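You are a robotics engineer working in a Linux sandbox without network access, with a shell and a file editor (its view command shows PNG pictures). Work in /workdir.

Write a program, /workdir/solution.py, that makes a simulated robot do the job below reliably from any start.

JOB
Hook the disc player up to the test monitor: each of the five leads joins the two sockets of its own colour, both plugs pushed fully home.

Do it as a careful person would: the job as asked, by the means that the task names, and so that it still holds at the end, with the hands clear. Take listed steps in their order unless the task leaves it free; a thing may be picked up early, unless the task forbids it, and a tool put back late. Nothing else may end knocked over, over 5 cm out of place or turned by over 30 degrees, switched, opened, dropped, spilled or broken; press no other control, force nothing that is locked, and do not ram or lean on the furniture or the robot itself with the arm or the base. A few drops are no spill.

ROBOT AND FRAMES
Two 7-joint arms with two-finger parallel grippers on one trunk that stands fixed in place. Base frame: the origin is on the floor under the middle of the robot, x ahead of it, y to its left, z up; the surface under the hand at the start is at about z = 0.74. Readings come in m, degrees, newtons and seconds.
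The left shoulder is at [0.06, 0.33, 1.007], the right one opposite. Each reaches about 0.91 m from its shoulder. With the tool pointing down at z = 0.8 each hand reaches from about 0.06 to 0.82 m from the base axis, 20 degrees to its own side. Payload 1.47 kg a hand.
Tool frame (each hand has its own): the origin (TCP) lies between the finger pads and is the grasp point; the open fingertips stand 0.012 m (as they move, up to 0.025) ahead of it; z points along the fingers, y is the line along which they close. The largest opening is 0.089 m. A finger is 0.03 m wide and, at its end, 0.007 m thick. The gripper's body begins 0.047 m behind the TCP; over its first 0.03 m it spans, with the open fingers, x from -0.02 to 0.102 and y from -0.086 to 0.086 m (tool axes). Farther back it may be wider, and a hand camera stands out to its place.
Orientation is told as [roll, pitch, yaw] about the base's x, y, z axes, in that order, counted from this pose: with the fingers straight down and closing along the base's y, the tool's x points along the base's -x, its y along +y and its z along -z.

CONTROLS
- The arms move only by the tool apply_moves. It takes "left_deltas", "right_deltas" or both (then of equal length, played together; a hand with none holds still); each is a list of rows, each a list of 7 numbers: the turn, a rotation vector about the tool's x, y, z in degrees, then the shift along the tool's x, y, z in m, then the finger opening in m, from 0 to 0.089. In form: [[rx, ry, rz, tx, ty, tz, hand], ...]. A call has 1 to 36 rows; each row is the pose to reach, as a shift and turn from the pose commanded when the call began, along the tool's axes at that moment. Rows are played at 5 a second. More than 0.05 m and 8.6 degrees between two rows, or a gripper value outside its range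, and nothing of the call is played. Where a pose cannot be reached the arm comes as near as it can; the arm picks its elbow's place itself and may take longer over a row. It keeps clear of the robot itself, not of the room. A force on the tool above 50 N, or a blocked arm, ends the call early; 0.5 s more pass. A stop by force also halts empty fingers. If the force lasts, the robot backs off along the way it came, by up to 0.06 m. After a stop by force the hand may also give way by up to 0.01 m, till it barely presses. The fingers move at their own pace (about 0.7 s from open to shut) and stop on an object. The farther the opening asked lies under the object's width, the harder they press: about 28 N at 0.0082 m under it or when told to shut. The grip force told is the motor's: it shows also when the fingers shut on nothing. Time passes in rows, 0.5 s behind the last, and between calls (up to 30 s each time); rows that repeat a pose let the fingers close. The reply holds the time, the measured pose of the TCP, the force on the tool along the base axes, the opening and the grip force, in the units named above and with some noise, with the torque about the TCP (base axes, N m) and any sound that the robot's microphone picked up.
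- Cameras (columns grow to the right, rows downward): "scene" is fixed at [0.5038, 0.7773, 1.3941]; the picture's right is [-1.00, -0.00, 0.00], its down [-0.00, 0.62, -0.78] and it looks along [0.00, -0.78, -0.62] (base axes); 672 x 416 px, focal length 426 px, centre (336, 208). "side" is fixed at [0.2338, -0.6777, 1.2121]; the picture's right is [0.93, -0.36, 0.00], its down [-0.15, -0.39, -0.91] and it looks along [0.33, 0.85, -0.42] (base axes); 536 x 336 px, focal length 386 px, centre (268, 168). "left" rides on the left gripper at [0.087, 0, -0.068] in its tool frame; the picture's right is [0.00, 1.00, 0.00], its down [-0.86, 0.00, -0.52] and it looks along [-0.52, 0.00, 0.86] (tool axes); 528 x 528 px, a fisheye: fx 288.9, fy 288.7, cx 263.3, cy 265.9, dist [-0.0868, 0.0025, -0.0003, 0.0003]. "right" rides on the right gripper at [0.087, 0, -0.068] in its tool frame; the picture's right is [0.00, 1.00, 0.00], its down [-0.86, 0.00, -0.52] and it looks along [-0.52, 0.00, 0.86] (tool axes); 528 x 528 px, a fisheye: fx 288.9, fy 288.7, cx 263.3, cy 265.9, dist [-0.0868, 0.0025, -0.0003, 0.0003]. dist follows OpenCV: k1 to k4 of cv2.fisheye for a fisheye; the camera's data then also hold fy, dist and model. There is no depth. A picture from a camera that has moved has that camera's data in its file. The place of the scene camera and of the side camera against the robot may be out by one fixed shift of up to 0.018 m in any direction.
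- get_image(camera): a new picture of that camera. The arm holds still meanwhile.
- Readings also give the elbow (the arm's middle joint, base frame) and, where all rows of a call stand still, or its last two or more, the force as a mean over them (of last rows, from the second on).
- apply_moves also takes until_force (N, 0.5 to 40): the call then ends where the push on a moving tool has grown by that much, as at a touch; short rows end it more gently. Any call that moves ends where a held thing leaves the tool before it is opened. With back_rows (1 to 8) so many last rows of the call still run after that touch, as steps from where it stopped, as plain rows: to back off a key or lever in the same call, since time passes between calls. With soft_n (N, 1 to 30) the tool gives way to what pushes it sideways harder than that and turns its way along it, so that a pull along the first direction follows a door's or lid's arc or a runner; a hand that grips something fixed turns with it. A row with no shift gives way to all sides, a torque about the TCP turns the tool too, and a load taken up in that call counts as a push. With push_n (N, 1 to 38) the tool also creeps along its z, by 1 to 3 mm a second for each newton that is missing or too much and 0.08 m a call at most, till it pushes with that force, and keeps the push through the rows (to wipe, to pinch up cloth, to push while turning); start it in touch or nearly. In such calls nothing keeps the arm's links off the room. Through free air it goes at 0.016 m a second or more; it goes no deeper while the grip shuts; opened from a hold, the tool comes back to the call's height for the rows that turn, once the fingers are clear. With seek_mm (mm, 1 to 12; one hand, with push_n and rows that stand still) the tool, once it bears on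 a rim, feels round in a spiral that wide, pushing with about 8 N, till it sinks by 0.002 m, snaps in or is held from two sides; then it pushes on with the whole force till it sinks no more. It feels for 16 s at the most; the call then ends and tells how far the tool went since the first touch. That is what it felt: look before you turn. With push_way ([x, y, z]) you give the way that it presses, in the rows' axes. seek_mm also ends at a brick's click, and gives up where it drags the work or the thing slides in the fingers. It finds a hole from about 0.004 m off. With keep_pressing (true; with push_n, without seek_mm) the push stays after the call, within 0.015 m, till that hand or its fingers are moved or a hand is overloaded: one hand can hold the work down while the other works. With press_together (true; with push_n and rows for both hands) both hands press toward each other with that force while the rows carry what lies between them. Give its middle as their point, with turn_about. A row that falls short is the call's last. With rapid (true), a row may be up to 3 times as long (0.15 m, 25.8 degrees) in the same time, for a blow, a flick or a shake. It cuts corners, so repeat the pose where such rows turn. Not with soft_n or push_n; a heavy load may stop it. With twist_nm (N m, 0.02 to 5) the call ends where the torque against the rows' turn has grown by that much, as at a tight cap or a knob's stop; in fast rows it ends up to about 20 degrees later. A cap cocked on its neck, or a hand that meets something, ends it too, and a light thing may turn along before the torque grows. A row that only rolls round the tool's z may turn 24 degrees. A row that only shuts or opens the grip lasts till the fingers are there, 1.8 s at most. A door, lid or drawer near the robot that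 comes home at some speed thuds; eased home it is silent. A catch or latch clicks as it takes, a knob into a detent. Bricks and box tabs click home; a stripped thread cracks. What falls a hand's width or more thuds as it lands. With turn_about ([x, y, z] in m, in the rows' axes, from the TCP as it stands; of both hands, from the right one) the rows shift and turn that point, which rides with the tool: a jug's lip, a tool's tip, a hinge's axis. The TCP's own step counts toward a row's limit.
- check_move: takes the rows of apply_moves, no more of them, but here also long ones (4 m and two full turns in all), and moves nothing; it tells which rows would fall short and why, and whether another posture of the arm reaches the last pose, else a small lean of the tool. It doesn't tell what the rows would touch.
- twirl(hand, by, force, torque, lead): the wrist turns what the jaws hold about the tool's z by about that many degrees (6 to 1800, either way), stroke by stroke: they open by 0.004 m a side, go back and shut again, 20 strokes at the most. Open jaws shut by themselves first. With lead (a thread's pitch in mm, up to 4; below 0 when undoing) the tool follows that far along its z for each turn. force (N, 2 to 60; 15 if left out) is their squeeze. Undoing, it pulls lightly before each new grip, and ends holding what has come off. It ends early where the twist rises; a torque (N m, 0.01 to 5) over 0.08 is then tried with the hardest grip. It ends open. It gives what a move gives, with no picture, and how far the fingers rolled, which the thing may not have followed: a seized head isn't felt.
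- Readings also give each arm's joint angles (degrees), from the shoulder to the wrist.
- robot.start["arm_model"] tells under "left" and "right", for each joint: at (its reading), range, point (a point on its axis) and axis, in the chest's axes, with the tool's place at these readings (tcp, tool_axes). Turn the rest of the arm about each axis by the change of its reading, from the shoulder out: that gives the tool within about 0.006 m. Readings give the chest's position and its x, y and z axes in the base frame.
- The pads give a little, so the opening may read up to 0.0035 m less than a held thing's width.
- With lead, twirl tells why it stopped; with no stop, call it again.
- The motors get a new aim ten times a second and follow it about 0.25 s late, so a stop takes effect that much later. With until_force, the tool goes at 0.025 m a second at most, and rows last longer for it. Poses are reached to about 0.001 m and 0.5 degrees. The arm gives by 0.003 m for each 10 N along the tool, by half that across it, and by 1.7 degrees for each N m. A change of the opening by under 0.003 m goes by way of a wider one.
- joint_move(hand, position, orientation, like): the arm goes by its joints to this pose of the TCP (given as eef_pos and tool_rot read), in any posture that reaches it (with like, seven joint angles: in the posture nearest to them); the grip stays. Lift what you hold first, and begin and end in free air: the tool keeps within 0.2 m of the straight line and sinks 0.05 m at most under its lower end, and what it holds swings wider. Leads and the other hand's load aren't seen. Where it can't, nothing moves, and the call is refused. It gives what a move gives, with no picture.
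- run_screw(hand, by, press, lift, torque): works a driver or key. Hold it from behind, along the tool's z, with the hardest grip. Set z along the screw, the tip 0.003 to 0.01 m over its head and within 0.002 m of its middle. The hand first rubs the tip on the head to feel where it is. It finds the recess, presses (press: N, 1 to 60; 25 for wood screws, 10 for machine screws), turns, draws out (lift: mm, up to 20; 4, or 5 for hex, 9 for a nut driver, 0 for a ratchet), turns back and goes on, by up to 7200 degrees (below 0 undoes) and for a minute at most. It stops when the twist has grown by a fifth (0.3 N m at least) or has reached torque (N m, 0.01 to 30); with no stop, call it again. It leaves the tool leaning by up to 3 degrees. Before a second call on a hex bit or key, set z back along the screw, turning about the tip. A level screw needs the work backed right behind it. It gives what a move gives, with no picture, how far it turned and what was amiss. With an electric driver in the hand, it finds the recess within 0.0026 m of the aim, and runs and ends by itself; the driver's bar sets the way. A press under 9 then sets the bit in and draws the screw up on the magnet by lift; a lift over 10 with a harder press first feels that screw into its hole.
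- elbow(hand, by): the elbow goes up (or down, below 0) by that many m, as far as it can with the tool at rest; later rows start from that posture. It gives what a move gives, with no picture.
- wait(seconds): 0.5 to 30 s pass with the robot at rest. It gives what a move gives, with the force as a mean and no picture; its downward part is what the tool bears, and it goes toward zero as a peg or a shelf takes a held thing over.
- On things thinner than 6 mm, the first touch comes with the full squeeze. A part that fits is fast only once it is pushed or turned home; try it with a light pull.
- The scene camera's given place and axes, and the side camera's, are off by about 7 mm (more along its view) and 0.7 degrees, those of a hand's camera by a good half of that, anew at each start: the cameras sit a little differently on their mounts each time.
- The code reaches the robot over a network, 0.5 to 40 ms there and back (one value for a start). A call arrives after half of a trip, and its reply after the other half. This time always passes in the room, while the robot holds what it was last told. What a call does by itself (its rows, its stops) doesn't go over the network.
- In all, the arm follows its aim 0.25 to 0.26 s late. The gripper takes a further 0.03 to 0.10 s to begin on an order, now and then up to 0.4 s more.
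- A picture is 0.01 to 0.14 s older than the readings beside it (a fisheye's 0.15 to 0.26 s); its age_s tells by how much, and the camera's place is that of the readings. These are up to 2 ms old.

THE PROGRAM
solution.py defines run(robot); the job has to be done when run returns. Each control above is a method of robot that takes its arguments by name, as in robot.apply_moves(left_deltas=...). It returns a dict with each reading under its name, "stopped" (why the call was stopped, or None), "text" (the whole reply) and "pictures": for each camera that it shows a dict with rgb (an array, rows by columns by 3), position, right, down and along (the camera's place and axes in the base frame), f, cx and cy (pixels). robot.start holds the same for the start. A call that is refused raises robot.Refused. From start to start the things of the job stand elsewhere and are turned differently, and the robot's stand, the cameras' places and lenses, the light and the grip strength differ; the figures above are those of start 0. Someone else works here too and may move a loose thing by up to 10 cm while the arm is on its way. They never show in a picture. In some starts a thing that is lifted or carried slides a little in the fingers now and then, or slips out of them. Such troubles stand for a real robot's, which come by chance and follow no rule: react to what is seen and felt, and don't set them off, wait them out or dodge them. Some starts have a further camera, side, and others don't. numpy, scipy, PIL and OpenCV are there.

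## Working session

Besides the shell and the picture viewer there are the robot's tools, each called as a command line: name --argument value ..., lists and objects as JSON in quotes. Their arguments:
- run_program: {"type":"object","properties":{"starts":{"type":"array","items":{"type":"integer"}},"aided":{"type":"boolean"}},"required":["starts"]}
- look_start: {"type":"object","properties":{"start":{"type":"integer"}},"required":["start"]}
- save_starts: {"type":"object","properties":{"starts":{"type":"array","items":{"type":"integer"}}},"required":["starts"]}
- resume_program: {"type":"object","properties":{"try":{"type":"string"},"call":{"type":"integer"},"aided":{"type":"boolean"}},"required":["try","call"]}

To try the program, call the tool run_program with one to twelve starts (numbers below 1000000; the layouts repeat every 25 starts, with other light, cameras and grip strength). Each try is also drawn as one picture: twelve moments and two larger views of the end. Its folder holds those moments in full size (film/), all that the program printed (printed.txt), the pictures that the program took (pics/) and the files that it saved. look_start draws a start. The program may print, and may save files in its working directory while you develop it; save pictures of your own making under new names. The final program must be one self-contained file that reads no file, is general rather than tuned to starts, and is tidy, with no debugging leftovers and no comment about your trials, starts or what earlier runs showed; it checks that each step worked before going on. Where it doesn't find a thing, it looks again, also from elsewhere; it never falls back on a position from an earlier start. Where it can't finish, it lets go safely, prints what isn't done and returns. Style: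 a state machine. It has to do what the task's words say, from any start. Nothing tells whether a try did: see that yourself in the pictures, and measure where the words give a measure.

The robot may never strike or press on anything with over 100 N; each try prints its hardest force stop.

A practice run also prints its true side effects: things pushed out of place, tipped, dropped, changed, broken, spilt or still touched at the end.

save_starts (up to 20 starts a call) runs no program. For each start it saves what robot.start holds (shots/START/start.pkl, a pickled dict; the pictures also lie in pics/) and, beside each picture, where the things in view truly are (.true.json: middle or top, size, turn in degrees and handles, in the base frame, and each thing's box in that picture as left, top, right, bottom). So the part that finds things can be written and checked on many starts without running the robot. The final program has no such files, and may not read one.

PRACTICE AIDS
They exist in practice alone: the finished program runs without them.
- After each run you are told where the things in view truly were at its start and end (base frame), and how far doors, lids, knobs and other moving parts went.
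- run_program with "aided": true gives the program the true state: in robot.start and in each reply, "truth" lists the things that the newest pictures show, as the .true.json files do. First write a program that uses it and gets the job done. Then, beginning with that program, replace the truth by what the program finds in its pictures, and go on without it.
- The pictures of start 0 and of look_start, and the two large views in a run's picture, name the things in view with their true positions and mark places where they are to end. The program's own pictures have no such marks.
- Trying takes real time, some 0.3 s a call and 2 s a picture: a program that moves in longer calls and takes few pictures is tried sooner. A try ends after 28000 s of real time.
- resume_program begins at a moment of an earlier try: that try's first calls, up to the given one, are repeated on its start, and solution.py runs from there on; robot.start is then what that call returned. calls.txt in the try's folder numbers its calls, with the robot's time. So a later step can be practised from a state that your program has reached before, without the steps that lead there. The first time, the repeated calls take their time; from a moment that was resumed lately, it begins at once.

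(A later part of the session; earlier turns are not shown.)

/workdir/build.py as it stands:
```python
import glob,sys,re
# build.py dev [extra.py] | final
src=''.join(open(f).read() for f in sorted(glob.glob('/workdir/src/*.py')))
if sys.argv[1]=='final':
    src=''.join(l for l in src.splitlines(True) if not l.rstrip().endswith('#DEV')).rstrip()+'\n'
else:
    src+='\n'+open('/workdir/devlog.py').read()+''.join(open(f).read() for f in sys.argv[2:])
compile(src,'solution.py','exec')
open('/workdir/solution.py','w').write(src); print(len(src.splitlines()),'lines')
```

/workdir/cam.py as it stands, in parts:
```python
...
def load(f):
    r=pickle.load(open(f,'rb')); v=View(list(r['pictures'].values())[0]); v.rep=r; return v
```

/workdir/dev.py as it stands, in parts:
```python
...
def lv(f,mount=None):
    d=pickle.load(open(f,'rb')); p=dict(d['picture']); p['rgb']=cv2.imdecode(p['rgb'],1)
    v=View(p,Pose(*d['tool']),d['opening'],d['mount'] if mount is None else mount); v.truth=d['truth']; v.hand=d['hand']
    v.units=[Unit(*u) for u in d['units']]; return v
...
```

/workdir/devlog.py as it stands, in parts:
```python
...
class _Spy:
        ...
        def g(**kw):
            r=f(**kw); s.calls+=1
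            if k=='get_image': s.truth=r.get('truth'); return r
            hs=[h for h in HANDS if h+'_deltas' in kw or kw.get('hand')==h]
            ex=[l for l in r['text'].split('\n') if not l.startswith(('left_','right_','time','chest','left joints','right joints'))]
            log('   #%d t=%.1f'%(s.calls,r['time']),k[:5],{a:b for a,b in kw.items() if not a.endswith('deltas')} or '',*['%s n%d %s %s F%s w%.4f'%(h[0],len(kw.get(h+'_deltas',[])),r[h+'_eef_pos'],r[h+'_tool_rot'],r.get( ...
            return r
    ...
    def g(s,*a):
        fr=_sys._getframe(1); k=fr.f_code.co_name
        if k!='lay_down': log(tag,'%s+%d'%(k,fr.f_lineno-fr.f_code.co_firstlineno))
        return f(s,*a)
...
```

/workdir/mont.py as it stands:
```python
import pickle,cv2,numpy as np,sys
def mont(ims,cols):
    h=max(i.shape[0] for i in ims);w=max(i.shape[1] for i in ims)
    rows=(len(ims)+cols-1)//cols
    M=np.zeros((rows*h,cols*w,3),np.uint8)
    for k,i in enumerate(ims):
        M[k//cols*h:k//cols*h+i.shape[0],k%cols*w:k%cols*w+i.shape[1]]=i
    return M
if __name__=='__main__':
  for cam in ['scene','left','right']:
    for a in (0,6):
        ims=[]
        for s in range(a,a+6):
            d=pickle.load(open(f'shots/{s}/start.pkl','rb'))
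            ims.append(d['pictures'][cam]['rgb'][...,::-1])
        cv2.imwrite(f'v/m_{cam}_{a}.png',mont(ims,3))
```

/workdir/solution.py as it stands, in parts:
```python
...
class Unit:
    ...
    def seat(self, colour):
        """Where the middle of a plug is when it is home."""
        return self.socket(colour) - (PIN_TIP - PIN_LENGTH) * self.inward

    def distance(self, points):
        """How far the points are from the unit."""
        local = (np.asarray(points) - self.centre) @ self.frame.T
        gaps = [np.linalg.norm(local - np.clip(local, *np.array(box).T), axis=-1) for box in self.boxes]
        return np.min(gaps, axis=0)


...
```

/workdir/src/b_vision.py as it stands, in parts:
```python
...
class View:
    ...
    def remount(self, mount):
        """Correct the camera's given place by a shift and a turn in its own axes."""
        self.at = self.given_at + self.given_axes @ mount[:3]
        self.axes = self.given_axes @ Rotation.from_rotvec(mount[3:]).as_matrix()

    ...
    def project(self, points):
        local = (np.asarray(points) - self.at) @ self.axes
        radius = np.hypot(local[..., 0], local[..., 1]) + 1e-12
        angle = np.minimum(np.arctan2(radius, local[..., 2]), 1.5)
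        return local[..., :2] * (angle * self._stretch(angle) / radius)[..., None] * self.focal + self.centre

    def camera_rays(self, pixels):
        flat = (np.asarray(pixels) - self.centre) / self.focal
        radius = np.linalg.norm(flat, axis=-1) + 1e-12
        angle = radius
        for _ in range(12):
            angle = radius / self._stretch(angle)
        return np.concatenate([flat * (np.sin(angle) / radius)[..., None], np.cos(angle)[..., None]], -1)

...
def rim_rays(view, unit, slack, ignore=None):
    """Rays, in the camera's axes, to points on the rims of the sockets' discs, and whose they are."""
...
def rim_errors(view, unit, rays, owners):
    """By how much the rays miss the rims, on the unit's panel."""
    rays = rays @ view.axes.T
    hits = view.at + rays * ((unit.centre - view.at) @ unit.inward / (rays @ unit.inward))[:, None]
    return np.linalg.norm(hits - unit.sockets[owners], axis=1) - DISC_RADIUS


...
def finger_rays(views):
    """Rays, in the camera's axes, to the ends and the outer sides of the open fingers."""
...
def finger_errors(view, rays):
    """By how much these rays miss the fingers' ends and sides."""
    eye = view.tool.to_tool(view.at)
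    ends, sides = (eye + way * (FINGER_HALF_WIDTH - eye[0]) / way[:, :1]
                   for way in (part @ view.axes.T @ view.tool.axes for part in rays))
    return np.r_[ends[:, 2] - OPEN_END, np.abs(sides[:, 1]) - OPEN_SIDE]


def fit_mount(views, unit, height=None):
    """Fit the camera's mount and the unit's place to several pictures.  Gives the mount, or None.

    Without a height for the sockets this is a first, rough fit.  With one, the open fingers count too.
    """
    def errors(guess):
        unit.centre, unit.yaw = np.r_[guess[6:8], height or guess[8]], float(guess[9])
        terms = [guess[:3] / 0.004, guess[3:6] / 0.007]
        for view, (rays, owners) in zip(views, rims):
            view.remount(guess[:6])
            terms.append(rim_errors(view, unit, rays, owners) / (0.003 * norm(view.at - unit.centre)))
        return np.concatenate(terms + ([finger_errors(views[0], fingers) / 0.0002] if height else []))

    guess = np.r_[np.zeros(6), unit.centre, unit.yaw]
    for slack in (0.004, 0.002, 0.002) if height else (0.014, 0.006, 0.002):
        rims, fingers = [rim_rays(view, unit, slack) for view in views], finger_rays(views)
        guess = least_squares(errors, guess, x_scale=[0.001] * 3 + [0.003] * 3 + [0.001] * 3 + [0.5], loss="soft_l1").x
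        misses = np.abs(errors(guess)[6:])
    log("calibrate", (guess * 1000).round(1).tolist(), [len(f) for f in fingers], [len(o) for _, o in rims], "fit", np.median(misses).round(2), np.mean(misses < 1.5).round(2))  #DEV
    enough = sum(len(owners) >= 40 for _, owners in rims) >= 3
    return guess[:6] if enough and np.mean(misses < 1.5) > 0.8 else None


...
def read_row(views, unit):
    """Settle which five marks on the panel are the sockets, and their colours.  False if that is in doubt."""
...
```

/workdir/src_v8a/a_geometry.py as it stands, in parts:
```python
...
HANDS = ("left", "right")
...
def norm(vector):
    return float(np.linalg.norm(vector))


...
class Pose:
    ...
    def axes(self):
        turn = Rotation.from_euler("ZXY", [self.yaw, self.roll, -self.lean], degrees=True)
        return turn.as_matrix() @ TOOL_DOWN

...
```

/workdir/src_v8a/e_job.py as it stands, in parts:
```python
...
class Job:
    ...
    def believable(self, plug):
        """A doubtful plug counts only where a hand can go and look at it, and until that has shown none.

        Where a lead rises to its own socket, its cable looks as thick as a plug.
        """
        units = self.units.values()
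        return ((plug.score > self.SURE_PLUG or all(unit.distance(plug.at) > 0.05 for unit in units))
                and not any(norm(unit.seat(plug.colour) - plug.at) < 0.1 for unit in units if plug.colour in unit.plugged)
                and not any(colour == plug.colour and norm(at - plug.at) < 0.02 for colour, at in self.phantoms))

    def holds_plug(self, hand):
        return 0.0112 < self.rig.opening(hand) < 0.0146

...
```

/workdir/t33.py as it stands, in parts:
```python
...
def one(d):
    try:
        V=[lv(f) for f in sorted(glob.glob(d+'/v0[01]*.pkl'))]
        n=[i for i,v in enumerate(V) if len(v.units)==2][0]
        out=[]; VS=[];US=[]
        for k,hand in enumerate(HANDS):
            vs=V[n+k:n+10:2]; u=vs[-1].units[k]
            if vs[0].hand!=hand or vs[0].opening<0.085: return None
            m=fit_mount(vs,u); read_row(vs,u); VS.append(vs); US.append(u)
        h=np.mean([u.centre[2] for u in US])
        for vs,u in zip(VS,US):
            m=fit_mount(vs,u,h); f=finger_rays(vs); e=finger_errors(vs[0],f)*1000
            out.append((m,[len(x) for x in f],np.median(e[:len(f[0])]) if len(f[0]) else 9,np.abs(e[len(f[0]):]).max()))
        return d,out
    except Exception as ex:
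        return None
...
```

```bash
cd /workdir && cat > t34.py <<'E'
from dev import *
import dev
dev.log=lambda *a:None
for d in sys.argv[1:]:
    V=[lv(f) for f in sorted(glob.glob(d+'/v0[01]*.pkl'))]
    n=[i for i,v in enumerate(V) if len(v.units)==2][0]
    for k,hand in enumerate(HANDS):
        vs=V[n+k:n+10:2]; u=vs[-1].units[k]
        m=fit_mount(vs,u); read_row(vs,u)
        rims=[rim_rays(v,u,0.002) for v in vs]; F=finger_rays(vs)
        topix=lambda v,r: v.project(v.at+r@v.axes.T)
        RP=[topix(v,r) for v,(r,o) in zip(vs,rims)]; FP=[topix(vs[0],r) for r in F]
        f0,c0,d0=vs[0].focal.copy(),vs[0].centre.copy(),vs[0].dist.copy()
        def err(g,w):
            u.centre,u.yaw=g[6:9],g[9]
            T=[g[:3]/0.004,g[3:6]/0.007,g[10:]*w]
            for v,p,(r,o) in zip(vs,RP,rims):
                v.focal=f0*(1+g[10]/100); v.centre=c0+g[11:13]; v.dist=d0+[g[13]/100,0,0,0]; v.remount(g[:6])
                T.append(rim_errors(v,u,v.camera_rays(p),o)/(0.003*norm(v.at-u.centre)))
            return np.concatenate(T+[finger_errors(vs[0],[vs[0].camera_rays(p) for p in FP])/0.0002])
        g0=np.r_[m,u.centre,u.yaw,0,0,0,0]
        for w in ([1e3]*4,[1,1e3,1e3,1e3],[1,.3,.3,1]):
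            r=least_squares(err,g0,x_scale=[0.001]*3+[0.003]*3+[0.001]*3+[0.5,.3,1,1,.3],loss='soft_l1',args=(np.array(w),))
            e=err(r.x,np.array(w))
            print(d[5:],hand[0],(r.x[:9]*1000).round(1).tolist(),r.x[10:].round(2).tolist(),'cost %.0f'%r.cost,'ends %.1f'%(np.median(e[-32:-26])*.2))
E
OMP_NUM_THREADS=1 python3 t34.py runs/028_start179 runs/015_start56 runs/015_start46 runs/017_start69 runs/020_start145
```

```text
028_start179 l [0.9, -1.5, 2.8, -3.8, -5.1, -5.1, 700.7, 147.7, 772.1] [0.0, 0.0, -0.0, 0.0] cost 46 ends -0.1
028_start179 l [0.9, -1.6, 2.5, -4.1, -5.1, -5.2, 700.7, 147.7, 772.1] [0.2, 0.0, -0.0, 0.0] cost 45 ends -0.1
028_start179 l [1.1, -1.8, 2.2, 6.2, 12.8, -5.8, 700.9, 147.6, 772.1] [0.19, 5.31, -3.13, 0.68] cost 35 ends -0.1
028_start179 r [1.2, -3.8, -4.0, -0.4, 6.2, 6.9, 690.4, -131.2, 772.0] [0.0, 0.0, -0.0, 0.0] cost 229 ends -0.5
028_start179 r [1.1, -4.0, -6.9, -3.2, 6.9, 9.3, 690.6, -131.4, 772.2] [1.5, -0.0, -0.0, -0.0] cost 194 ends -1.1
028_start179 r [0.8, -5.1, -7.5, 53.8, -17.9, 8.1, 691.1, -131.5, 771.9] [1.53, -7.24, -17.19, 1.49] cost 135 ends -0.7
015_start56 l [-2.9, -5.8, -9.9, -1.8, 3.8, 5.3, 703.3, 125.5, 771.9] [0.0, -0.0, -0.0, 0.0] cost 95 ends -0.4
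015_start56 l [-2.9, -5.9, -10.9, -2.6, 3.7, 5.6, 703.3, 125.5, 771.9] [0.58, -0.0, -0.0, 0.0] cost 89 ends -0.5
015_start56 l [-2.8, -6.3, -11.3, 25.0, 5.1, 5.8, 703.5, 125.7, 771.8] [0.6, 0.25, -8.29, 0.57] cost 73 ends -0.5
015_start56 r [0.0, -2.7, 2.5, -0.2, 9.9, -7.1, 703.1, -143.2, 773.2] [-0.0, 0.0, -0.0, 0.0] cost 72 ends -0.7
015_start56 r [0.0, -2.7, 2.6, -0.1, 9.9, -7.1, 703.1, -143.2, 773.2] [-0.05, 0.0, -0.0, 0.0] cost 72 ends -0.6
015_start56 r [0.1, -3.2, 2.9, 23.7, 20.6, -8.5, 703.2, -143.3, 772.9] [-0.35, 3.26, -6.79, 0.67] cost 56 ends -0.3
015_start46 l [-4.0, 1.3, 5.6, -4.0, 3.4, 7.7, 697.7, 185.6, 773.5] [-0.0, 0.0, 0.0, -0.0] cost 126 ends 0.2
015_start46 l [-3.9, 1.3, 7.3, -2.5, 3.4, 8.5, 697.5, 185.6, 773.4] [-0.92, 0.0, 0.0, -0.0] cost 109 ends 0.7
015_start46 l [-3.9, 1.9, 6.9, -31.3, 12.7, 6.3, 697.4, 185.4, 773.8] [-0.5, 2.88, 8.18, -1.04] cost 81 ends 0.2
015_start46 r [1.5, -3.1, 5.1, 2.1, -2.2, -8.8, 708.6, -91.7, 772.4] [-0.0, 0.0, -0.0, -0.0] cost 63 ends -0.2
015_start46 r [1.6, -3.1, 5.8, 2.6, -2.3, -8.8, 708.6, -91.7, 772.4] [-0.38, 0.0, -0.0, 0.0] cost 60 ends -0.1
015_start46 r [1.7, -3.1, 6.0, 4.5, 10.6, -9.6, 708.5, -91.7, 772.4] [-0.52, 3.85, -0.37, -0.05] cost 55 ends -0.0
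017_start69 l [-2.8, 0.7, 2.9, -13.8, 10.5, -7.9, 687.3, 275.9, 772.3] [0.0, -0.0, 0.0, 0.0] cost 78 ends 0.3
017_start69 l [-2.8, 0.6, 2.0, -14.4, 10.4, -7.6, 687.3, 275.9, 772.3] [0.53, -0.0, 0.0, -0.0] cost 71 ends 0.2
017_start69 l [-3.1, 0.7, 2.3, -17.6, -7.6, -6.7, 687.2, 276.0, 772.4] [0.56, -5.39, 0.95, -0.78] cost 61 ends 0.2
017_start69 r [-1.6, 1.3, 12.7, -10.5, 0.5, -11.8, 701.0, 4.2, 772.3] [-0.0, -0.0, -0.0, -0.0] cost 113 ends 0.1
017_start69 r [-1.6, 1.4, 13.1, -10.1, 0.5, -12.0, 701.0, 4.2, 772.3] [-0.24, -0.0, -0.0, 0.0] cost 111 ends 0.2
017_start69 r [-2.1, 1.2, 12.6, -4.6, -37.7, -9.5, 701.4, 4.4, 772.3] [-0.14, -11.32, -1.92, 0.96] cost 86 ends 0.1
020_start145 l [-5.3, 0.6, -9.8, -1.7, 4.0, 9.3, 703.7, 232.0, 772.1] [0.0, -0.0, -0.0, 0.0] cost 59 ends -0.1
020_start145 l [-5.2, 0.6, -10.5, -2.2, 3.9, 9.1, 703.7, 232.1, 772.1] [0.39, -0.0, -0.0, -0.0] cost 55 ends -0.1
020_start145 l [-5.4, 0.4, -10.3, 4.6, -6.4, 9.7, 703.7, 232.1, 772.1] [0.37, -3.11, -2.03, -0.32] cost 51 ends -0.1
020_start145 r [-3.4, 2.3, -9.1, -9.8, 9.7, 1.7, 697.6, -45.3, 772.5] [0.0, -0.0, -0.0, 0.0] cost 109 ends -0.2
020_start145 r [-3.4, 2.2, -9.8, -10.3, 9.8, 2.2, 697.6, -45.3, 772.4] [0.37, -0.0, -0.0, 0.0] cost 106 ends -0.3
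020_start145 r [-3.6, 1.7, -10.0, 28.7, -3.8, 0.9, 698.1, -45.3, 772.3] [0.11, -3.87, -11.41, 1.53] cost 69 ends -0.1
```

```bash
cd /workdir && sed -i 's/out.append((m,/out.append((np.r_[m,h] if m is not None else None,/' t33.py && OMP_NUM_THREADS=1 OPENBLAS_NUM_THREADS=1 timeout 280 python3 t33.py v/cal_new.pkl >/dev/null; python3 - <<'E'
p='/workdir/src/b_vision.py'; s=open(p).read()
s=s.replace('''    Without a height for the sockets this is a first, rough fit.  With one, the open fingers count too.
''','''    Without a height for the sockets this is a first fit, from afar.  Once it is close, the open fingers count too.
''')
s=s.replace('''([finger_errors(views[0], fingers) / 0.0002] if height else []))''','''([finger_errors(views[0], fingers) / 0.0002] if slack < 0.005 else []))''')
s=s.replace('''for slack in (0.004, 0.002, 0.002) if height else (0.014, 0.006, 0.002):''','''for slack in (0.004, 0.002) if height else (0.014, 0.006, 0.002):''')
open(p,'w').write(s)
E
OMP_NUM_THREADS=1 OPENBLAS_NUM_THREADS=1 timeout 280 python3 t33.py v/cal_new2.pkl;python3 - <<'E'
import pickle,numpy as np
for f in ('cal_new','cal_new2'):
    a=pickle.load(open(f'/workdir/v/{f}.pkl','rb'))
    h=np.array([a[d][0][0][6] for d in a if a[d][0][0] is not None])*1000
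    print(f,len(h),h.mean().round(2),h.std().round(2),np.sort(h)[[0,1,2,-3,-2,-1]].round(1))
a=pickle.load(open('/workdir/v/cal_new.pkl','rb'));b=pickle.load(open('/workdir/v/cal_new2.pkl','rb'))
D=np.array([(a[d][k][0]-b[d][k][0])*1000 for d in a for k in (0,1) if a[d][k][0] is not None and b[d][k][0] is not None])
print(D.mean(0).round(2),D.std(0).round(2),np.abs(D).max(0).round(1))
E
```

```text
97
runs/015_start46 0 True [6, 26] 0.7 0.7
runs/015_start56 0 True [6, 26] -0.9 0.3
runs/017_start60 0 True [6, 26] 0.2 0.8
runs/018_start76 1 True [6, 26] -0.1 0.7
runs/020_start143 1 True [6, 26] 0.2 0.6
runs/022_start137 0 True [6, 26] 0.1 0.8
runs/027_start618 0 False [0, 10] 9 0.2
runs/027_start618 1 False [2, 2] -7.6 4.8
runs/028_start179 1 True [6, 26] -0.6 0.7
cal_new 96 772.43 0.48 [771.3 771.4 771.5 773.5 773.5 774. ]
cal_new2 96 772.43 0.35 [771.7 771.9 771.9 773.1 773.2 773.2]
[ 0.    0.01 -0.    0.06  0.    0.04 -0.01] [0.05 0.15 0.3  0.51 0.26 0.5  0.48] [0.2 0.9 1.2 1.6 1.  1.9 1.4]
```

```bash
cd /workdir && python3 - <<'E'
p='/workdir/src/e_job.py'; s=open(p).read()
old=s[s.index("        units = self.units.values()\n        return ((plug.score"):s.index("    def holds_plug")]
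new='''        units = self.units.values()
        seats = [unit.seat(plug.colour) for unit in units if plug.colour in unit.plugged]
        return ((plug.score > self.SURE_PLUG or all(unit.distance(plug.at) > 0.05 for unit in units))
                and all(norm(seat - plug.at) > 0.1 for seat in seats)
                and not any(colour == plug.colour and norm(at - plug.at) < 0.02 for colour, at in self.phantoms))

'''
s=s.replace(old,new); open(p,'w').write(s)
E
python3 build.py final && awk 'length>120' solution.py | wc -l; grep -n "log(\|#DEV\|dev_" solution.py | grep -v np.log; python3 -m pyflakes solution.py 2>&1 | head; python3 - <<'E'
import re,collections
s=open('/workdir/solution.py').read()
names=set(re.findall(r'^\s*def (\w+)',s,re.M))|set(re.findall(r'^\s*([A-Z_]{3,})\b.*=',s,re.M))
print([n for n in names if len(re.findall(r'\b'+n+r'\b',s))<2])
E
rm -rf src_v8a; cp -r src src_v8; cp solution.py final_v8.py; cat ends.py seq.py cs.py
```

```text
1745 lines
0
python3.13: No module named pyflakes
[]
import sys,numpy as np
for l in open(sys.argv[1]):
    v=l.split(); p=np.array(v[1:],float).reshape(5,2,2); out=[]
    for k in (0,1):
        q=p[:,k]; q=q[np.argsort(q[:,1])]; c=q-q.mean(0); u=np.linalg.svd(c)[2]
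        out.append("off-line %.1f mm, pitch %.1f-%.1f, yaw %.1f"%(np.abs(c@u[1]).max()*1e3,*(np.array([np.abs(np.diff(c@u[0])).min(),np.abs(np.diff(c@u[0])).max()])*1e3),np.degrees(np.arctan(-u[0][0]/u[0][1]))))
    print(v[0],' | '.join(out))
import sys,glob,json,numpy as np,os
for d in sorted(glob.glob('runs/'+sys.argv[1]+'*')):
    calls=[l.split() for l in open(d+'/calls.txt')]
    gi=[k for k,c in enumerate(calls) if c[3]=='get_image']
    fs=sorted(glob.glob(d+'/pics/*.json'))
    fs=[f for f in fs if not os.path.basename(f).startswith('000') and 'true' not in f]
    out=[]
    for n,(f,k) in enumerate(zip(fs,gi)):
        j=json.load(open(f)); p=j['position']; nxt=gi[n+1] if n+1<len(gi) else len(calls)
        h='L' if 'left' in f else 'R'
        if n<12: continue
        if p[2]>0.98: 
            if h=='L': out.append('|')
            continue
        out.append('%s%d:%d'%(h,n+1,nxt-k-1))
    print(d[5:],len(calls),' '.join(out))
import sys,glob,os
from PIL import Image, ImageDraw
run=glob.glob('/workdir/runs/'+sys.argv[1]+'*')[0]; ns=[int(x) for x in sys.argv[2].split(',')]; cols=int(sys.argv[3]); sc=float(sys.argv[4]) if len(sys.argv)>4 else 1
fs=[f for f in sorted(glob.glob(run+'/pics/*.png')) if not os.path.basename(f).startswith('000')]
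W,H=int(400*sc),int(360*sc)
sheet=Image.new('RGB',(W*cols,H*((len(ns)+cols-1)//cols)))
for i,n in enumerate(ns):
    im=Image.open(fs[n-1]).convert('RGB').crop((64,40,464,400)).rotate(180).resize((W,H),Image.LANCZOS); ImageDraw.Draw(im).text((4,4),f'{n}',fill='yellow')
    sheet.paste(im,((i%cols)*W,(i//cols)*H))
sheet.save('/workdir/v/a.png')
```

run_program --starts '[179,229,243,228,249,246,227,230,231,232,233,234]'

```text
start 179: the program ran to its end; ended at 478 s after 296 calls; force stops 0; side effects: none; picture: runs/029_start179/film.png
truly, at the start (base frame, m): red phono lead middle [0.417, -0.136, 0.743]; red plug middle [0.365, 0.11, 0.746], turned 23.0 degrees; red plug middle [0.473, -0.381, 0.746], turned 27.0 degrees; white phono lead middle [0.616, -0.114, 0.744]; white plug middle [0.664, 0.132, 0.746], turned -12.0 degrees; white plug middle [0.589, -0.364, 0.746], turned 172.0 degrees; green phono lead middle [0.558, 0.056, 0.743]; green plug middle [0.569, 0.307, 0.746], turned 15.0 degrees; green plug middle [0.553, -0.196, 0.746], turned 11.0 degrees; orange phono lead middle [0.589, 0.012, 0.743]; orange plug middle [0.6, 0.263, 0.746], turned 7.0 degrees; orange plug middle [0.583, -0.24, 0.746], turned 14.0 degrees; blue phono lead middle [0.626, -0.025, 0.743]; blue plug middle [0.639, 0.225, 0.746], turned 6.0 degrees; blue plug middle [0.619, -0.274, 0.746], turned 13.0 degrees; blue damper middle [0.503, 0.376, 0.753], turned -90.0 degrees
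truly, at the end (base frame, m): red phono lead middle [0.576, -0.015, 0.759]; red plug middle [0.687, 0.148, 0.772], turned -114.0 degrees; red plug middle [0.668, -0.196, 0.772], turned 19.0 degrees; white phono lead middle [0.612, -0.021, 0.752]; white plug middle [0.687, 0.116, 0.772], turned 89.0 degrees; white plug middle [0.683, -0.065, 0.772], turned -104.0 degrees; green phono lead middle [0.573, 0.067, 0.757]; green plug middle [0.688, 0.214, 0.772], turned -101.0 degrees; green plug middle [0.679, -0.098, 0.772], turned -81.0 degrees; orange phono lead middle [0.561, 0.004, 0.754]; orange plug middle [0.686, 0.083, 0.772], turned 132.0 degrees; orange plug middle [0.676, -0.131, 0.772], turned 83.0 degrees; blue phono lead middle [0.596, 0.024, 0.752]; blue plug middle [0.687, 0.182, 0.772], turned 108.0 degrees; blue plug middle [0.672, -0.163, 0.772], turned -52.0 degrees; blue damper middle [0.503, 0.376, 0.753], turned -90.0 degrees
All five leads are home at both ends.

start 229: the program ran to its end; ended at 490 s after 299 calls; force stops 0; side effects: none; picture: runs/029_start229/film.png
truly, at the start (base frame, m): red phono lead middle [0.416, -0.136, 0.743]; red plug middle [0.365, 0.11, 0.746], turned 23.0 degrees; red plug middle [0.473, -0.381, 0.746], turned 27.0 degrees; white phono lead middle [0.616, -0.114, 0.744]; white plug middle [0.664, 0.132, 0.746], turned -12.0 degrees; white plug middle [0.589, -0.364, 0.746], turned 172.0 degrees; green phono lead middle [0.558, 0.055, 0.743]; green plug middle [0.569, 0.307, 0.746], turned 15.0 degrees; green plug middle [0.553, -0.196, 0.746], turned 11.0 degrees; orange phono lead middle [0.589, 0.012, 0.743]; orange plug middle [0.6, 0.263, 0.746], turned 7.0 degrees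; orange plug middle [0.583, -0.24, 0.746], turned 14.0 degrees; blue phono lead middle [0.626, -0.025, 0.743]; blue plug middle [0.639, 0.224, 0.746], turned 6.0 degrees; blue plug middle [0.619, -0.275, 0.746], turned 13.0 degrees
truly, at the end (base frame, m): red phono lead middle [0.576, -0.015, 0.762]; red plug middle [0.687, 0.148, 0.772], turned -96.0 degrees; red plug middle [0.668, -0.196, 0.772], turned -67.0 degrees; white phono lead middle [0.603, -0.014, 0.755]; white plug middle [0.687, 0.115, 0.772], turned 89.0 degrees; white plug middle [0.683, -0.065, 0.772], turned -97.0 degrees; green phono lead middle [0.573, 0.066, 0.76]; green plug middle [0.688, 0.214, 0.772], turned 90.0 degrees; green plug middle [0.679, -0.098, 0.772], turned -96.0 degrees; orange phono lead middle [0.559, -0.001, 0.754]; orange plug middle [0.686, 0.082, 0.772], turned 89.0 degrees; orange plug middle [0.675, -0.131, 0.772], turned 84.0 degrees; blue phono lead middle [0.591, 0.02, 0.754]; blue plug middle [0.688, 0.181, 0.772], turned 90.0 degrees; blue plug middle [0.672, -0.164, 0.772], turned 5.0 degrees; blue damper middle [0.503, 0.376, 0.753], turned -90.0 degrees
All five leads are home at both ends.

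start 243: the program ran to its end; ended at 546 s after 330 calls; force stops 0; side effects: none; picture: runs/029_start243/film.png
truly, at the start (base frame, m): red phono lead middle [0.436, 0.01, 0.743]; red plug middle [0.437, 0.262, 0.746], turned 12.0 degrees; red plug middle [0.44, -0.241, 0.746], turned 29.0 degrees; white phono lead middle [0.475, 0.151, 0.743]; white plug middle [0.504, 0.401, 0.746], turned 13.0 degrees; white plug middle [0.458, -0.1, 0.746], turned 6.0 degrees; green phono lead middle [0.536, 0.164, 0.743]; green plug middle [0.545, 0.415, 0.746], turned 16.0 degrees; green plug middle [0.533, -0.087, 0.746], turned 11.0 degrees; orange phono lead middle [0.645, 0.062, 0.743]; orange plug middle [0.604, 0.31, 0.746], turned 31.0 degrees; orange plug middle [0.69, -0.184, 0.746], turned 24.0 degrees; blue phono lead middle [0.626, 0.077, 0.744]; blue plug middle [0.671, 0.325, 0.746], turned -10.0 degrees; blue plug middle [0.61, -0.174, 0.746], turned 171.0 degrees; blue damper middle [0.503, 0.526, 0.753], turned -90.0 degrees
truly, at the end (base frame, m): red phono lead middle [0.583, 0.131, 0.756]; red plug middle [0.683, 0.3, 0.772], turned 158.0 degrees; red plug middle [0.674, -0.05, 0.772], turned -32.0 degrees; white phono lead middle [0.55, 0.183, 0.756]; white plug middle [0.682, 0.267, 0.772], turned 55.0 degrees; white plug middle [0.675, 0.082, 0.772], turned -89.0 degrees; green phono lead middle [0.573, 0.209, 0.754]; green plug middle [0.685, 0.366, 0.772], turned 89.0 degrees; green plug middle [0.675, 0.049, 0.772], turned 88.0 degrees; orange phono lead middle [0.587, 0.12, 0.752]; orange plug middle [0.681, 0.234, 0.772], turned 87.0 degrees; orange plug middle [0.674, 0.016, 0.772], turned 92.0 degrees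; blue phono lead middle [0.584, 0.155, 0.757]; blue plug middle [0.684, 0.333, 0.772], turned -91.0 degrees; blue plug middle [0.674, -0.017, 0.772], turned -91.0 degrees; blue damper middle [0.503, 0.526, 0.753], turned -90.0 degrees
All five leads are home at both ends.

start 228: the program ran to its end; ended at 553 s after 329 calls; force stops 0; side effects: none; picture: runs/029_start228/film.png
truly, at the start (base frame, m): red phono lead middle [0.474, 0.015, 0.743]; red plug middle [0.432, 0.262, 0.746], turned 19.0 degrees; red plug middle [0.522, -0.231, 0.746], turned 24.0 degrees; white phono lead middle [0.493, 0.001, 0.744]; white plug middle [0.506, 0.253, 0.746], turned 176.0 degrees; white plug middle [0.471, -0.249, 0.746], turned -4.0 degrees; green phono lead middle [0.54, 0.134, 0.743]; green plug middle [0.542, 0.386, 0.746], turned 17.0 degrees; green plug middle [0.543, -0.117, 0.746], turned 13.0 degrees; orange phono lead middle [0.683, 0.203, 0.743]; orange plug middle [0.752, 0.445, 0.746], turned -80.0 degrees; orange plug middle [0.616, -0.038, 0.747], turned 75.0 degrees; blue phono lead middle [0.652, 0.003, 0.743]; blue plug middle [0.622, 0.253, 0.746], turned 16.0 degrees; blue plug middle [0.686, -0.246, 0.746], turned 24.0 degrees; test monitor middle [0.781, -0.035, 0.844], turned -93.0 degrees
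truly, at the end (base frame, m): red phono lead middle [0.581, 0.086, 0.76]; red plug middle [0.68, 0.259, 0.772], turned -124.0 degrees; red plug middle [0.679, -0.094, 0.772], turned -55.0 degrees; white phono lead middle [0.555, 0.136, 0.753]; white plug middle [0.679, 0.226, 0.772], turned -106.0 degrees; white plug middle [0.687, 0.037, 0.772], turned 85.0 degrees; green phono lead middle [0.577, 0.17, 0.753]; green plug middle [0.683, 0.325, 0.772], turned 141.0 degrees; green plug middle [0.685, 0.004, 0.772], turned 84.0 degrees; orange phono lead middle [0.555, 0.092, 0.754]; orange plug middle [0.677, 0.193, 0.772], turned -93.0 degrees; orange plug middle [0.683, -0.029, 0.772], turned -68.0 degrees; blue phono lead middle [0.585, 0.12, 0.752]; blue plug middle [0.681, 0.291, 0.772], turned 99.0 degrees; blue plug middle [0.681, -0.062, 0.772], turned -72.0 degrees; blue damper middle [0.503, 0.476, 0.753], turned -90.0 degrees
All five leads are home at both ends.

start 249: the program ran to its end; ended at 564 s after 330 calls; force stops 0; side effects: none; picture: runs/029_start249/film.png
truly, at the start (base frame, m): red phono lead middle [0.457, -0.056, 0.743]; red plug middle [0.429, 0.193, 0.746], turned 18.0 degrees; red plug middle [0.491, -0.306, 0.746], turned 22.0 degrees; white phono lead middle [0.498, 0.082, 0.743]; white plug middle [0.488, 0.333, 0.746], turned 22.0 degrees; white plug middle [0.514, -0.169, 0.746], turned 18.0 degrees; green phono lead middle [0.605, -0.032, 0.743]; green plug middle [0.614, 0.219, 0.746], turned 16.0 degrees; green plug middle [0.602, -0.283, 0.746], turned 11.0 degrees; orange phono lead middle [0.549, -0.021, 0.743]; orange plug middle [0.571, 0.229, 0.746], turned 5.0 degrees; orange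 plug middle [0.531, -0.272, 0.746], turned 14.0 degrees; blue phono lead middle [0.694, 0.137, 0.743]; blue plug middle [0.761, 0.38, 0.746], turned -22.0 degrees; blue plug middle [0.633, -0.107, 0.746], turned 49.0 degrees; test monitor middle [0.789, -0.094, 0.844], turned -87.0 degrees
truly, at the end (base frame, m): red phono lead middle [0.582, 0.002, 0.758]; red plug middle [0.678, 0.17, 0.772], turned 158.0 degrees; red plug middle [0.694, -0.165, 0.772], turned 117.0 degrees; white phono lead middle [0.556, 0.05, 0.755]; white plug middle [0.684, 0.138, 0.772], turned 127.0 degrees; white plug middle [0.687, -0.033, 0.772], turned 21.0 degrees; green phono lead middle [0.58, 0.059, 0.753]; green plug middle [0.665, 0.235, 0.772], turned 101.0 degrees; green plug middle [0.688, -0.066, 0.772], turned 88.0 degrees; orange phono lead middle [0.566, 0.011, 0.753]; orange plug middle [0.691, 0.105, 0.772], turned -95.0 degrees; orange plug middle [0.69, -0.099, 0.772], turned -63.0 degrees; blue phono lead middle [0.578, 0.022, 0.754]; blue plug middle [0.672, 0.202, 0.772], turned -105.0 degrees; blue plug middle [0.692, -0.132, 0.772], turned -37.0 degrees; blue damper middle [0.503, 0.426, 0.753], turned -90.0 degrees
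All five leads are home at both ends.

start 246: the program ran to its end; ended at 609 s after 351 calls; force stops 0; side effects: none; picture: runs/029_start246/film.png
truly, at the start (base frame, m): red phono lead middle [0.464, -0.058, 0.743]; red plug middle [0.413, 0.188, 0.746], turned 21.0 degrees; red plug middle [0.52, -0.304, 0.746], turned 14.0 degrees; white phono lead middle [0.497, 0.047, 0.744]; white plug middle [0.516, 0.297, 0.746], turned -1.0 degrees; white plug middle [0.431, -0.189, 0.746], turned 57.0 degrees; green phono lead middle [0.639, -0.02, 0.743]; green plug middle [0.671, 0.226, 0.746], turned 4.0 degrees; green plug middle [0.624, -0.269, 0.746], turned 10.0 degrees; orange phono lead middle [0.601, 0.061, 0.743]; orange plug middle [0.605, 0.312, 0.746], turned 7.0 degrees; orange plug middle [0.602, -0.191, 0.746], turned 12.0 degrees; blue phono lead middle [0.682, -0.053, 0.744]; blue plug middle [0.624, 0.193, 0.746], turned 85.0 degrees; blue plug middle [0.73, -0.3, 0.746], turned 11.0 degrees; test monitor middle [0.794, -0.097, 0.844], turned -93.0 degrees
truly, at the end (base frame, m): red phono lead middle [0.587, 0.02, 0.755]; red plug middle [0.691, 0.18, 0.772], turned -121.0 degrees; red plug middle [0.692, -0.157, 0.772], turned -17.0 degrees; white phono lead middle [0.592, 0.036, 0.755]; white plug middle [0.694, 0.148, 0.772], turned -130.0 degrees; white plug middle [0.699, -0.025, 0.772], turned 87.0 degrees; green phono lead middle [0.584, 0.078, 0.752]; green plug middle [0.685, 0.246, 0.772], turned -146.0 degrees; green plug middle [0.697, -0.058, 0.772], turned -31.0 degrees; orange phono lead middle [0.581, 0.031, 0.759]; orange plug middle [0.697, 0.115, 0.772], turned -85.0 degrees; orange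 plug middle [0.696, -0.091, 0.772], turned -76.0 degrees; blue phono lead middle [0.591, 0.043, 0.758]; blue plug middle [0.688, 0.213, 0.772], turned 66.0 degrees; blue plug middle [0.694, -0.124, 0.772], turned -95.0 degrees; blue damper middle [0.503, 0.426, 0.753], turned -90.0 degrees
All five leads are home at both ends.

start 227: the program ran to its end; ended at 486 s after 299 calls; force stops 0; side effects: none; picture: runs/029_start227/film.png
truly, at the start (base frame, m): red phono lead middle [0.46, -0.065, 0.743]; red plug middle [0.414, 0.182, 0.746], turned 24.0 degrees; red plug middle [0.476, -0.315, 0.746], turned 25.0 degrees; white phono lead middle [0.486, 0.022, 0.743]; white plug middle [0.469, 0.273, 0.746], turned 166.0 degrees; white plug middle [0.503, -0.229, 0.746], turned 4.0 degrees; green phono lead middle [0.517, 0.007, 0.743]; green plug middle [0.509, 0.248, 0.746], turned 145.0 degrees; green plug middle [0.537, -0.234, 0.746], turned 156.0 degrees; orange phono lead middle [0.495, -0.039, 0.745]; orange plug middle [0.535, 0.202, 0.746], turned 147.0 degrees; orange plug middle [0.514, -0.288, 0.746], turned 2.0 degrees; blue phono lead middle [0.631, 0.044, 0.743]; blue plug middle [0.611, 0.294, 0.746], turned 16.0 degrees; blue plug middle [0.657, -0.206, 0.746], turned 25.0 degrees; test monitor middle [0.79, -0.145, 0.844], turned -88.0 degrees
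truly, at the end (base frame, m): red phono lead middle [0.582, -0.045, 0.76]; red plug middle [0.67, 0.133, 0.772], turned 126.0 degrees; red plug middle [0.694, -0.214, 0.772], turned -54.0 degrees; white phono lead middle [0.552, 0.01, 0.754]; white plug middle [0.673, 0.1, 0.772], turned -106.0 degrees; white plug middle [0.69, -0.082, 0.772], turned 12.0 degrees; green phono lead middle [0.57, 0.038, 0.754]; green plug middle [0.666, 0.199, 0.772], turned 110.0 degrees; green plug middle [0.691, -0.115, 0.772], turned 70.0 degrees; orange phono lead middle [0.558, -0.039, 0.753]; orange plug middle [0.675, 0.067, 0.772], turned -179.0 degrees; orange plug middle [0.692, -0.148, 0.772], turned 63.0 degrees; blue phono lead middle [0.583, -0.011, 0.753]; blue plug middle [0.668, 0.166, 0.772], turned -120.0 degrees; blue plug middle [0.693, -0.181, 0.772], turned -48.0 degrees; blue damper middle [0.503, 0.376, 0.753], turned -90.0 degrees
All five leads are home at both ends.

start 230: the program ran to its end; ended at 501 s after 315 calls; force stops 0; side effects: none; picture: runs/029_start230/film.png
truly, at the start (base frame, m): red phono lead middle [0.424, 0.102, 0.743]; red plug middle [0.444, 0.352, 0.746], turned 7.0 degrees; red plug middle [0.409, -0.15, 0.746], turned 11.0 degrees; white phono lead middle [0.503, 0.155, 0.743]; white plug middle [0.512, 0.406, 0.746], turned 14.0 degrees; white plug middle [0.501, -0.097, 0.746], turned 9.0 degrees; green phono lead middle [0.565, 0.077, 0.744]; green plug middle [0.575, 0.327, 0.746], turned 0.0 degrees; green plug middle [0.575, -0.174, 0.746], turned -179.0 degrees; orange phono lead middle [0.56, 0.188, 0.743]; orange plug middle [0.546, 0.429, 0.746], turned 145.0 degrees; orange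 plug middle [0.599, -0.056, 0.746], turned 140.0 degrees; blue phono lead middle [0.644, 0.16, 0.743]; blue plug middle [0.659, 0.411, 0.746], turned 8.0 degrees; blue plug middle [0.635, -0.092, 0.746], turned 17.0 degrees
truly, at the end (base frame, m): red phono lead middle [0.576, 0.131, 0.76]; red plug middle [0.676, 0.301, 0.772], turned 24.0 degrees; red plug middle [0.681, -0.046, 0.772], turned -37.0 degrees; white phono lead middle [0.557, 0.182, 0.754]; white plug middle [0.678, 0.268, 0.772], turned -116.0 degrees; white plug middle [0.697, 0.085, 0.772], turned -92.0 degrees; green phono lead middle [0.573, 0.21, 0.754]; green plug middle [0.673, 0.367, 0.772], turned -88.0 degrees; green plug middle [0.693, 0.052, 0.772], turned -95.0 degrees; orange phono lead middle [0.566, 0.158, 0.754]; orange plug middle [0.679, 0.235, 0.772], turned -178.0 degrees; orange plug middle [0.689, 0.02, 0.772], turned 83.0 degrees; blue phono lead middle [0.579, 0.163, 0.753]; blue plug middle [0.675, 0.334, 0.772], turned 128.0 degrees; blue plug middle [0.685, -0.013, 0.772], turned 81.0 degrees; blue damper middle [0.503, 0.526, 0.753], turned -90.0 degrees
All five leads are home at both ends.

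start 231: the program ran to its end; ended at 492 s after 297 calls; force stops 0; side effects: none; picture: runs/029_start231/film.png
truly, at the start (base frame, m): red phono lead middle [0.48, -0.077, 0.743]; red plug middle [0.457, 0.173, 0.746], turned 17.0 degrees; red plug middle [0.508, -0.327, 0.746], turned 21.0 degrees; white phono lead middle [0.438, -0.11, 0.743]; white plug middle [0.419, 0.141, 0.746], turned 24.0 degrees; white plug middle [0.461, -0.36, 0.746], turned 19.0 degrees; green phono lead middle [0.641, -0.13, 0.746]; green plug middle [0.622, 0.122, 0.746], turned -178.0 degrees; green plug middle [0.643, -0.382, 0.746], turned -2.0 degrees; orange phono lead middle [0.634, -0.021, 0.743]; orange plug middle [0.67, 0.228, 0.746], turned -4.0 degrees; orange plug middle [0.608, -0.272, 0.746], turned -33.0 degrees; blue phono lead middle [0.617, -0.029, 0.744]; blue plug middle [0.63, 0.215, 0.746], turned 140.0 degrees; blue plug middle [0.638, -0.275, 0.746], turned 177.0 degrees; blue damper middle [0.503, 0.376, 0.753], turned -90.0 degrees
truly, at the end (base frame, m): red phono lead middle [0.586, -0.041, 0.756]; red plug middle [0.689, 0.124, 0.772], turned -177.0 degrees; red plug middle [0.69, -0.209, 0.772], turned 44.0 degrees; white phono lead middle [0.56, 0.016, 0.757]; white plug middle [0.691, 0.092, 0.772], turned 146.0 degrees; white plug middle [0.689, -0.078, 0.772], turned 54.0 degrees; green phono lead middle [0.581, 0.025, 0.759]; green plug middle [0.685, 0.19, 0.772], turned -76.0 degrees; green plug middle [0.689, -0.111, 0.772], turned 91.0 degrees; orange phono lead middle [0.586, -0.024, 0.753]; orange plug middle [0.694, 0.059, 0.772], turned -87.0 degrees; orange plug middle [0.689, -0.144, 0.772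], turned 91.0 degrees; blue phono lead middle [0.587, -0.005, 0.754]; blue plug middle [0.687, 0.157, 0.772], turned 157.0 degrees; blue plug middle [0.69, -0.176, 0.772], turned 79.0 degrees; blue damper middle [0.503, 0.376, 0.753], turned -90.0 degrees
All five leads are home at both ends.

start 232: the program ran to its end; ended at 549 s after 326 calls; force stops 0; side effects: none; picture: runs/029_start232/film.png
truly, at the start (base frame, m): red phono lead middle [0.513, 0.035, 0.743]; red plug middle [0.461, 0.277, 0.746], turned 164.0 degrees; red plug middle [0.575, -0.206, 0.746], turned 33.0 degrees; white phono lead middle [0.49, 0.2, 0.744]; white plug middle [0.468, 0.449, 0.746], turned 12.0 degrees; white plug middle [0.497, -0.048, 0.747], turned 83.0 degrees; green phono lead middle [0.623, 0.063, 0.743]; green plug middle [0.569, 0.305, 0.747], turned 104.0 degrees; green plug middle [0.665, -0.18, 0.746], turned 160.0 degrees; orange phono lead middle [0.586, 0.18, 0.743]; orange plug middle [0.606, 0.431, 0.746], turned 3.0 degrees; orange plug middle [0.572, -0.071, 0.746], turned 23.0 degrees; blue phono lead middle [0.625, 0.124, 0.744]; blue plug middle [0.651, 0.374, 0.746], turned 20.0 degrees; blue plug middle [0.606, -0.126, 0.746], turned 1.0 degrees; test monitor middle [0.768, 0.014, 0.844], turned -87.0 degrees
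truly, at the end (base frame, m): red phono lead middle [0.584, 0.117, 0.763]; red plug middle [0.694, 0.29, 0.772], turned -1.0 degrees; red plug middle [0.673, -0.057, 0.772], turned 58.0 degrees; white phono lead middle [0.553, 0.176, 0.755]; white plug middle [0.695, 0.257, 0.772], turned -101.0 degrees; white plug middle [0.666, 0.074, 0.772], turned 94.0 degrees; green phono lead middle [0.608, 0.193, 0.76]; green plug middle [0.692, 0.355, 0.772], turned 69.0 degrees; green plug middle [0.668, 0.042, 0.772], turned 92.0 degrees; orange phono lead middle [0.56, 0.13, 0.753]; orange plug middle [0.697, 0.224, 0.772], turned 126.0 degrees; orange plug middle [0.67, 0.009, 0.772], turned 92.0 degrees; blue phono lead middle [0.594, 0.156, 0.753]; blue plug middle [0.693, 0.323, 0.772], turned 92.0 degrees; blue plug middle [0.671, -0.024, 0.772], turned 76.0 degrees; blue damper middle [0.503, 0.526, 0.753], turned -90.0 degrees
All five leads are home at both ends.

start 233: the program ran to its end; ended at 478 s after 299 calls; force stops 0; side effects: none; picture: runs/029_start233/film.png
truly, at the start (base frame, m): red phono lead middle [0.479, -0.035, 0.744]; red plug middle [0.474, 0.21, 0.746], turned 77.0 degrees; red plug middle [0.538, -0.278, 0.746], turned 11.0 degrees; white phono lead middle [0.46, 0.106, 0.743]; white plug middle [0.422, 0.35, 0.746], turned 34.0 degrees; white plug middle [0.472, -0.134, 0.746], turned 88.0 degrees; green phono lead middle [0.541, 0.118, 0.743]; green plug middle [0.525, 0.369, 0.746], turned 21.0 degrees; green plug middle [0.562, -0.133, 0.746], turned 17.0 degrees; orange phono lead middle [0.597, 0.131, 0.743]; orange plug middle [0.595, 0.383, 0.746], turned 11.0 degrees; orange plug middle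 [0.604, -0.12, 0.746], turned 19.0 degrees; blue phono lead middle [0.659, 0.139, 0.743]; blue plug middle [0.674, 0.39, 0.746], turned 8.0 degrees; blue plug middle [0.648, -0.113, 0.746], turned 17.0 degrees; blue damper middle [0.503, 0.476, 0.753], turned -90.0 degrees
truly, at the end (base frame, m): red phono lead middle [0.599, 0.067, 0.759]; red plug middle [0.703, 0.24, 0.772], turned -90.0 degrees; red plug middle [0.693, -0.107, 0.772], turned -87.0 degrees; white phono lead middle [0.571, 0.139, 0.755]; white plug middle [0.703, 0.207, 0.772], turned -90.0 degrees; white plug middle [0.69, 0.025, 0.772], turned 92.0 degrees; green phono lead middle [0.589, 0.153, 0.755]; green plug middle [0.703, 0.306, 0.772], turned -114.0 degrees; green plug middle [0.691, -0.008, 0.772], turned -87.0 degrees; orange phono lead middle [0.575, 0.083, 0.752]; orange plug middle [0.703, 0.174, 0.772], turned 131.0 degrees; orange plug middle [0.691, -0.041, 0.772], turned 90.0 degrees; blue phono lead middle [0.601, 0.103, 0.753]; blue plug middle [0.703, 0.272, 0.772], turned -144.0 degrees; blue plug middle [0.693, -0.074, 0.772], turned 55.0 degrees; blue damper middle [0.503, 0.476, 0.753], turned -90.0 degrees
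All five leads are home at both ends.

start 234: the program ran to its end; ended at 522 s after 320 calls; force stops 0; side effects: none; picture: runs/029_start234/film.png
truly, at the start (base frame, m): red phono lead middle [0.436, 0.029, 0.743]; red plug middle [0.473, 0.278, 0.746], turned 3.0 degrees; red plug middle [0.405, -0.22, 0.746], turned 7.0 degrees; white phono lead middle [0.479, -0.051, 0.743]; white plug middle [0.522, 0.197, 0.746], turned 10.0 degrees; white plug middle [0.442, -0.3, 0.746], turned 5.0 degrees; green phono lead middle [0.651, -0.033, 0.743]; green plug middle [0.65, 0.219, 0.746], turned 18.0 degrees; green plug middle [0.657, -0.284, 0.746], turned 13.0 degrees; orange phono lead middle [0.562, 0.017, 0.744]; orange plug middle [0.607, 0.261, 0.746], turned 0.0 degrees; orange plug middle [0.559, -0.233, 0.746], turned 9.0 degrees; blue phono lead middle [0.589, 0.061, 0.743]; blue plug middle [0.561, 0.31, 0.746], turned 17.0 degrees; blue plug middle [0.622, -0.188, 0.746], turned 21.0 degrees
truly, at the end (base frame, m): red phono lead middle [0.59, 0.01, 0.76]; red plug middle [0.685, 0.187, 0.772], turned 159.0 degrees; red plug middle [0.699, -0.16, 0.772], turned 61.0 degrees; white phono lead middle [0.566, 0.06, 0.754]; white plug middle [0.691, 0.155, 0.772], turned -142.0 degrees; white plug middle [0.699, -0.028, 0.772], turned 87.0 degrees; green phono lead middle [0.582, 0.077, 0.753]; green plug middle [0.675, 0.252, 0.772], turned 126.0 degrees; green plug middle [0.699, -0.061, 0.772], turned 29.0 degrees; orange phono lead middle [0.572, 0.017, 0.754]; orange plug middle [0.696, 0.122, 0.772], turned -82.0 degrees; orange plug middle [0.699, -0.094, 0.772], turned -89.0 degrees; blue phono lead middle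 [0.59, 0.047, 0.752]; blue plug middle [0.68, 0.22, 0.772], turned 157.0 degrees; blue plug middle [0.699, -0.127, 0.772], turned 78.0 degrees; blue damper middle [0.503, 0.426, 0.753], turned -90.0 degrees
All five leads are home at both ends.
```

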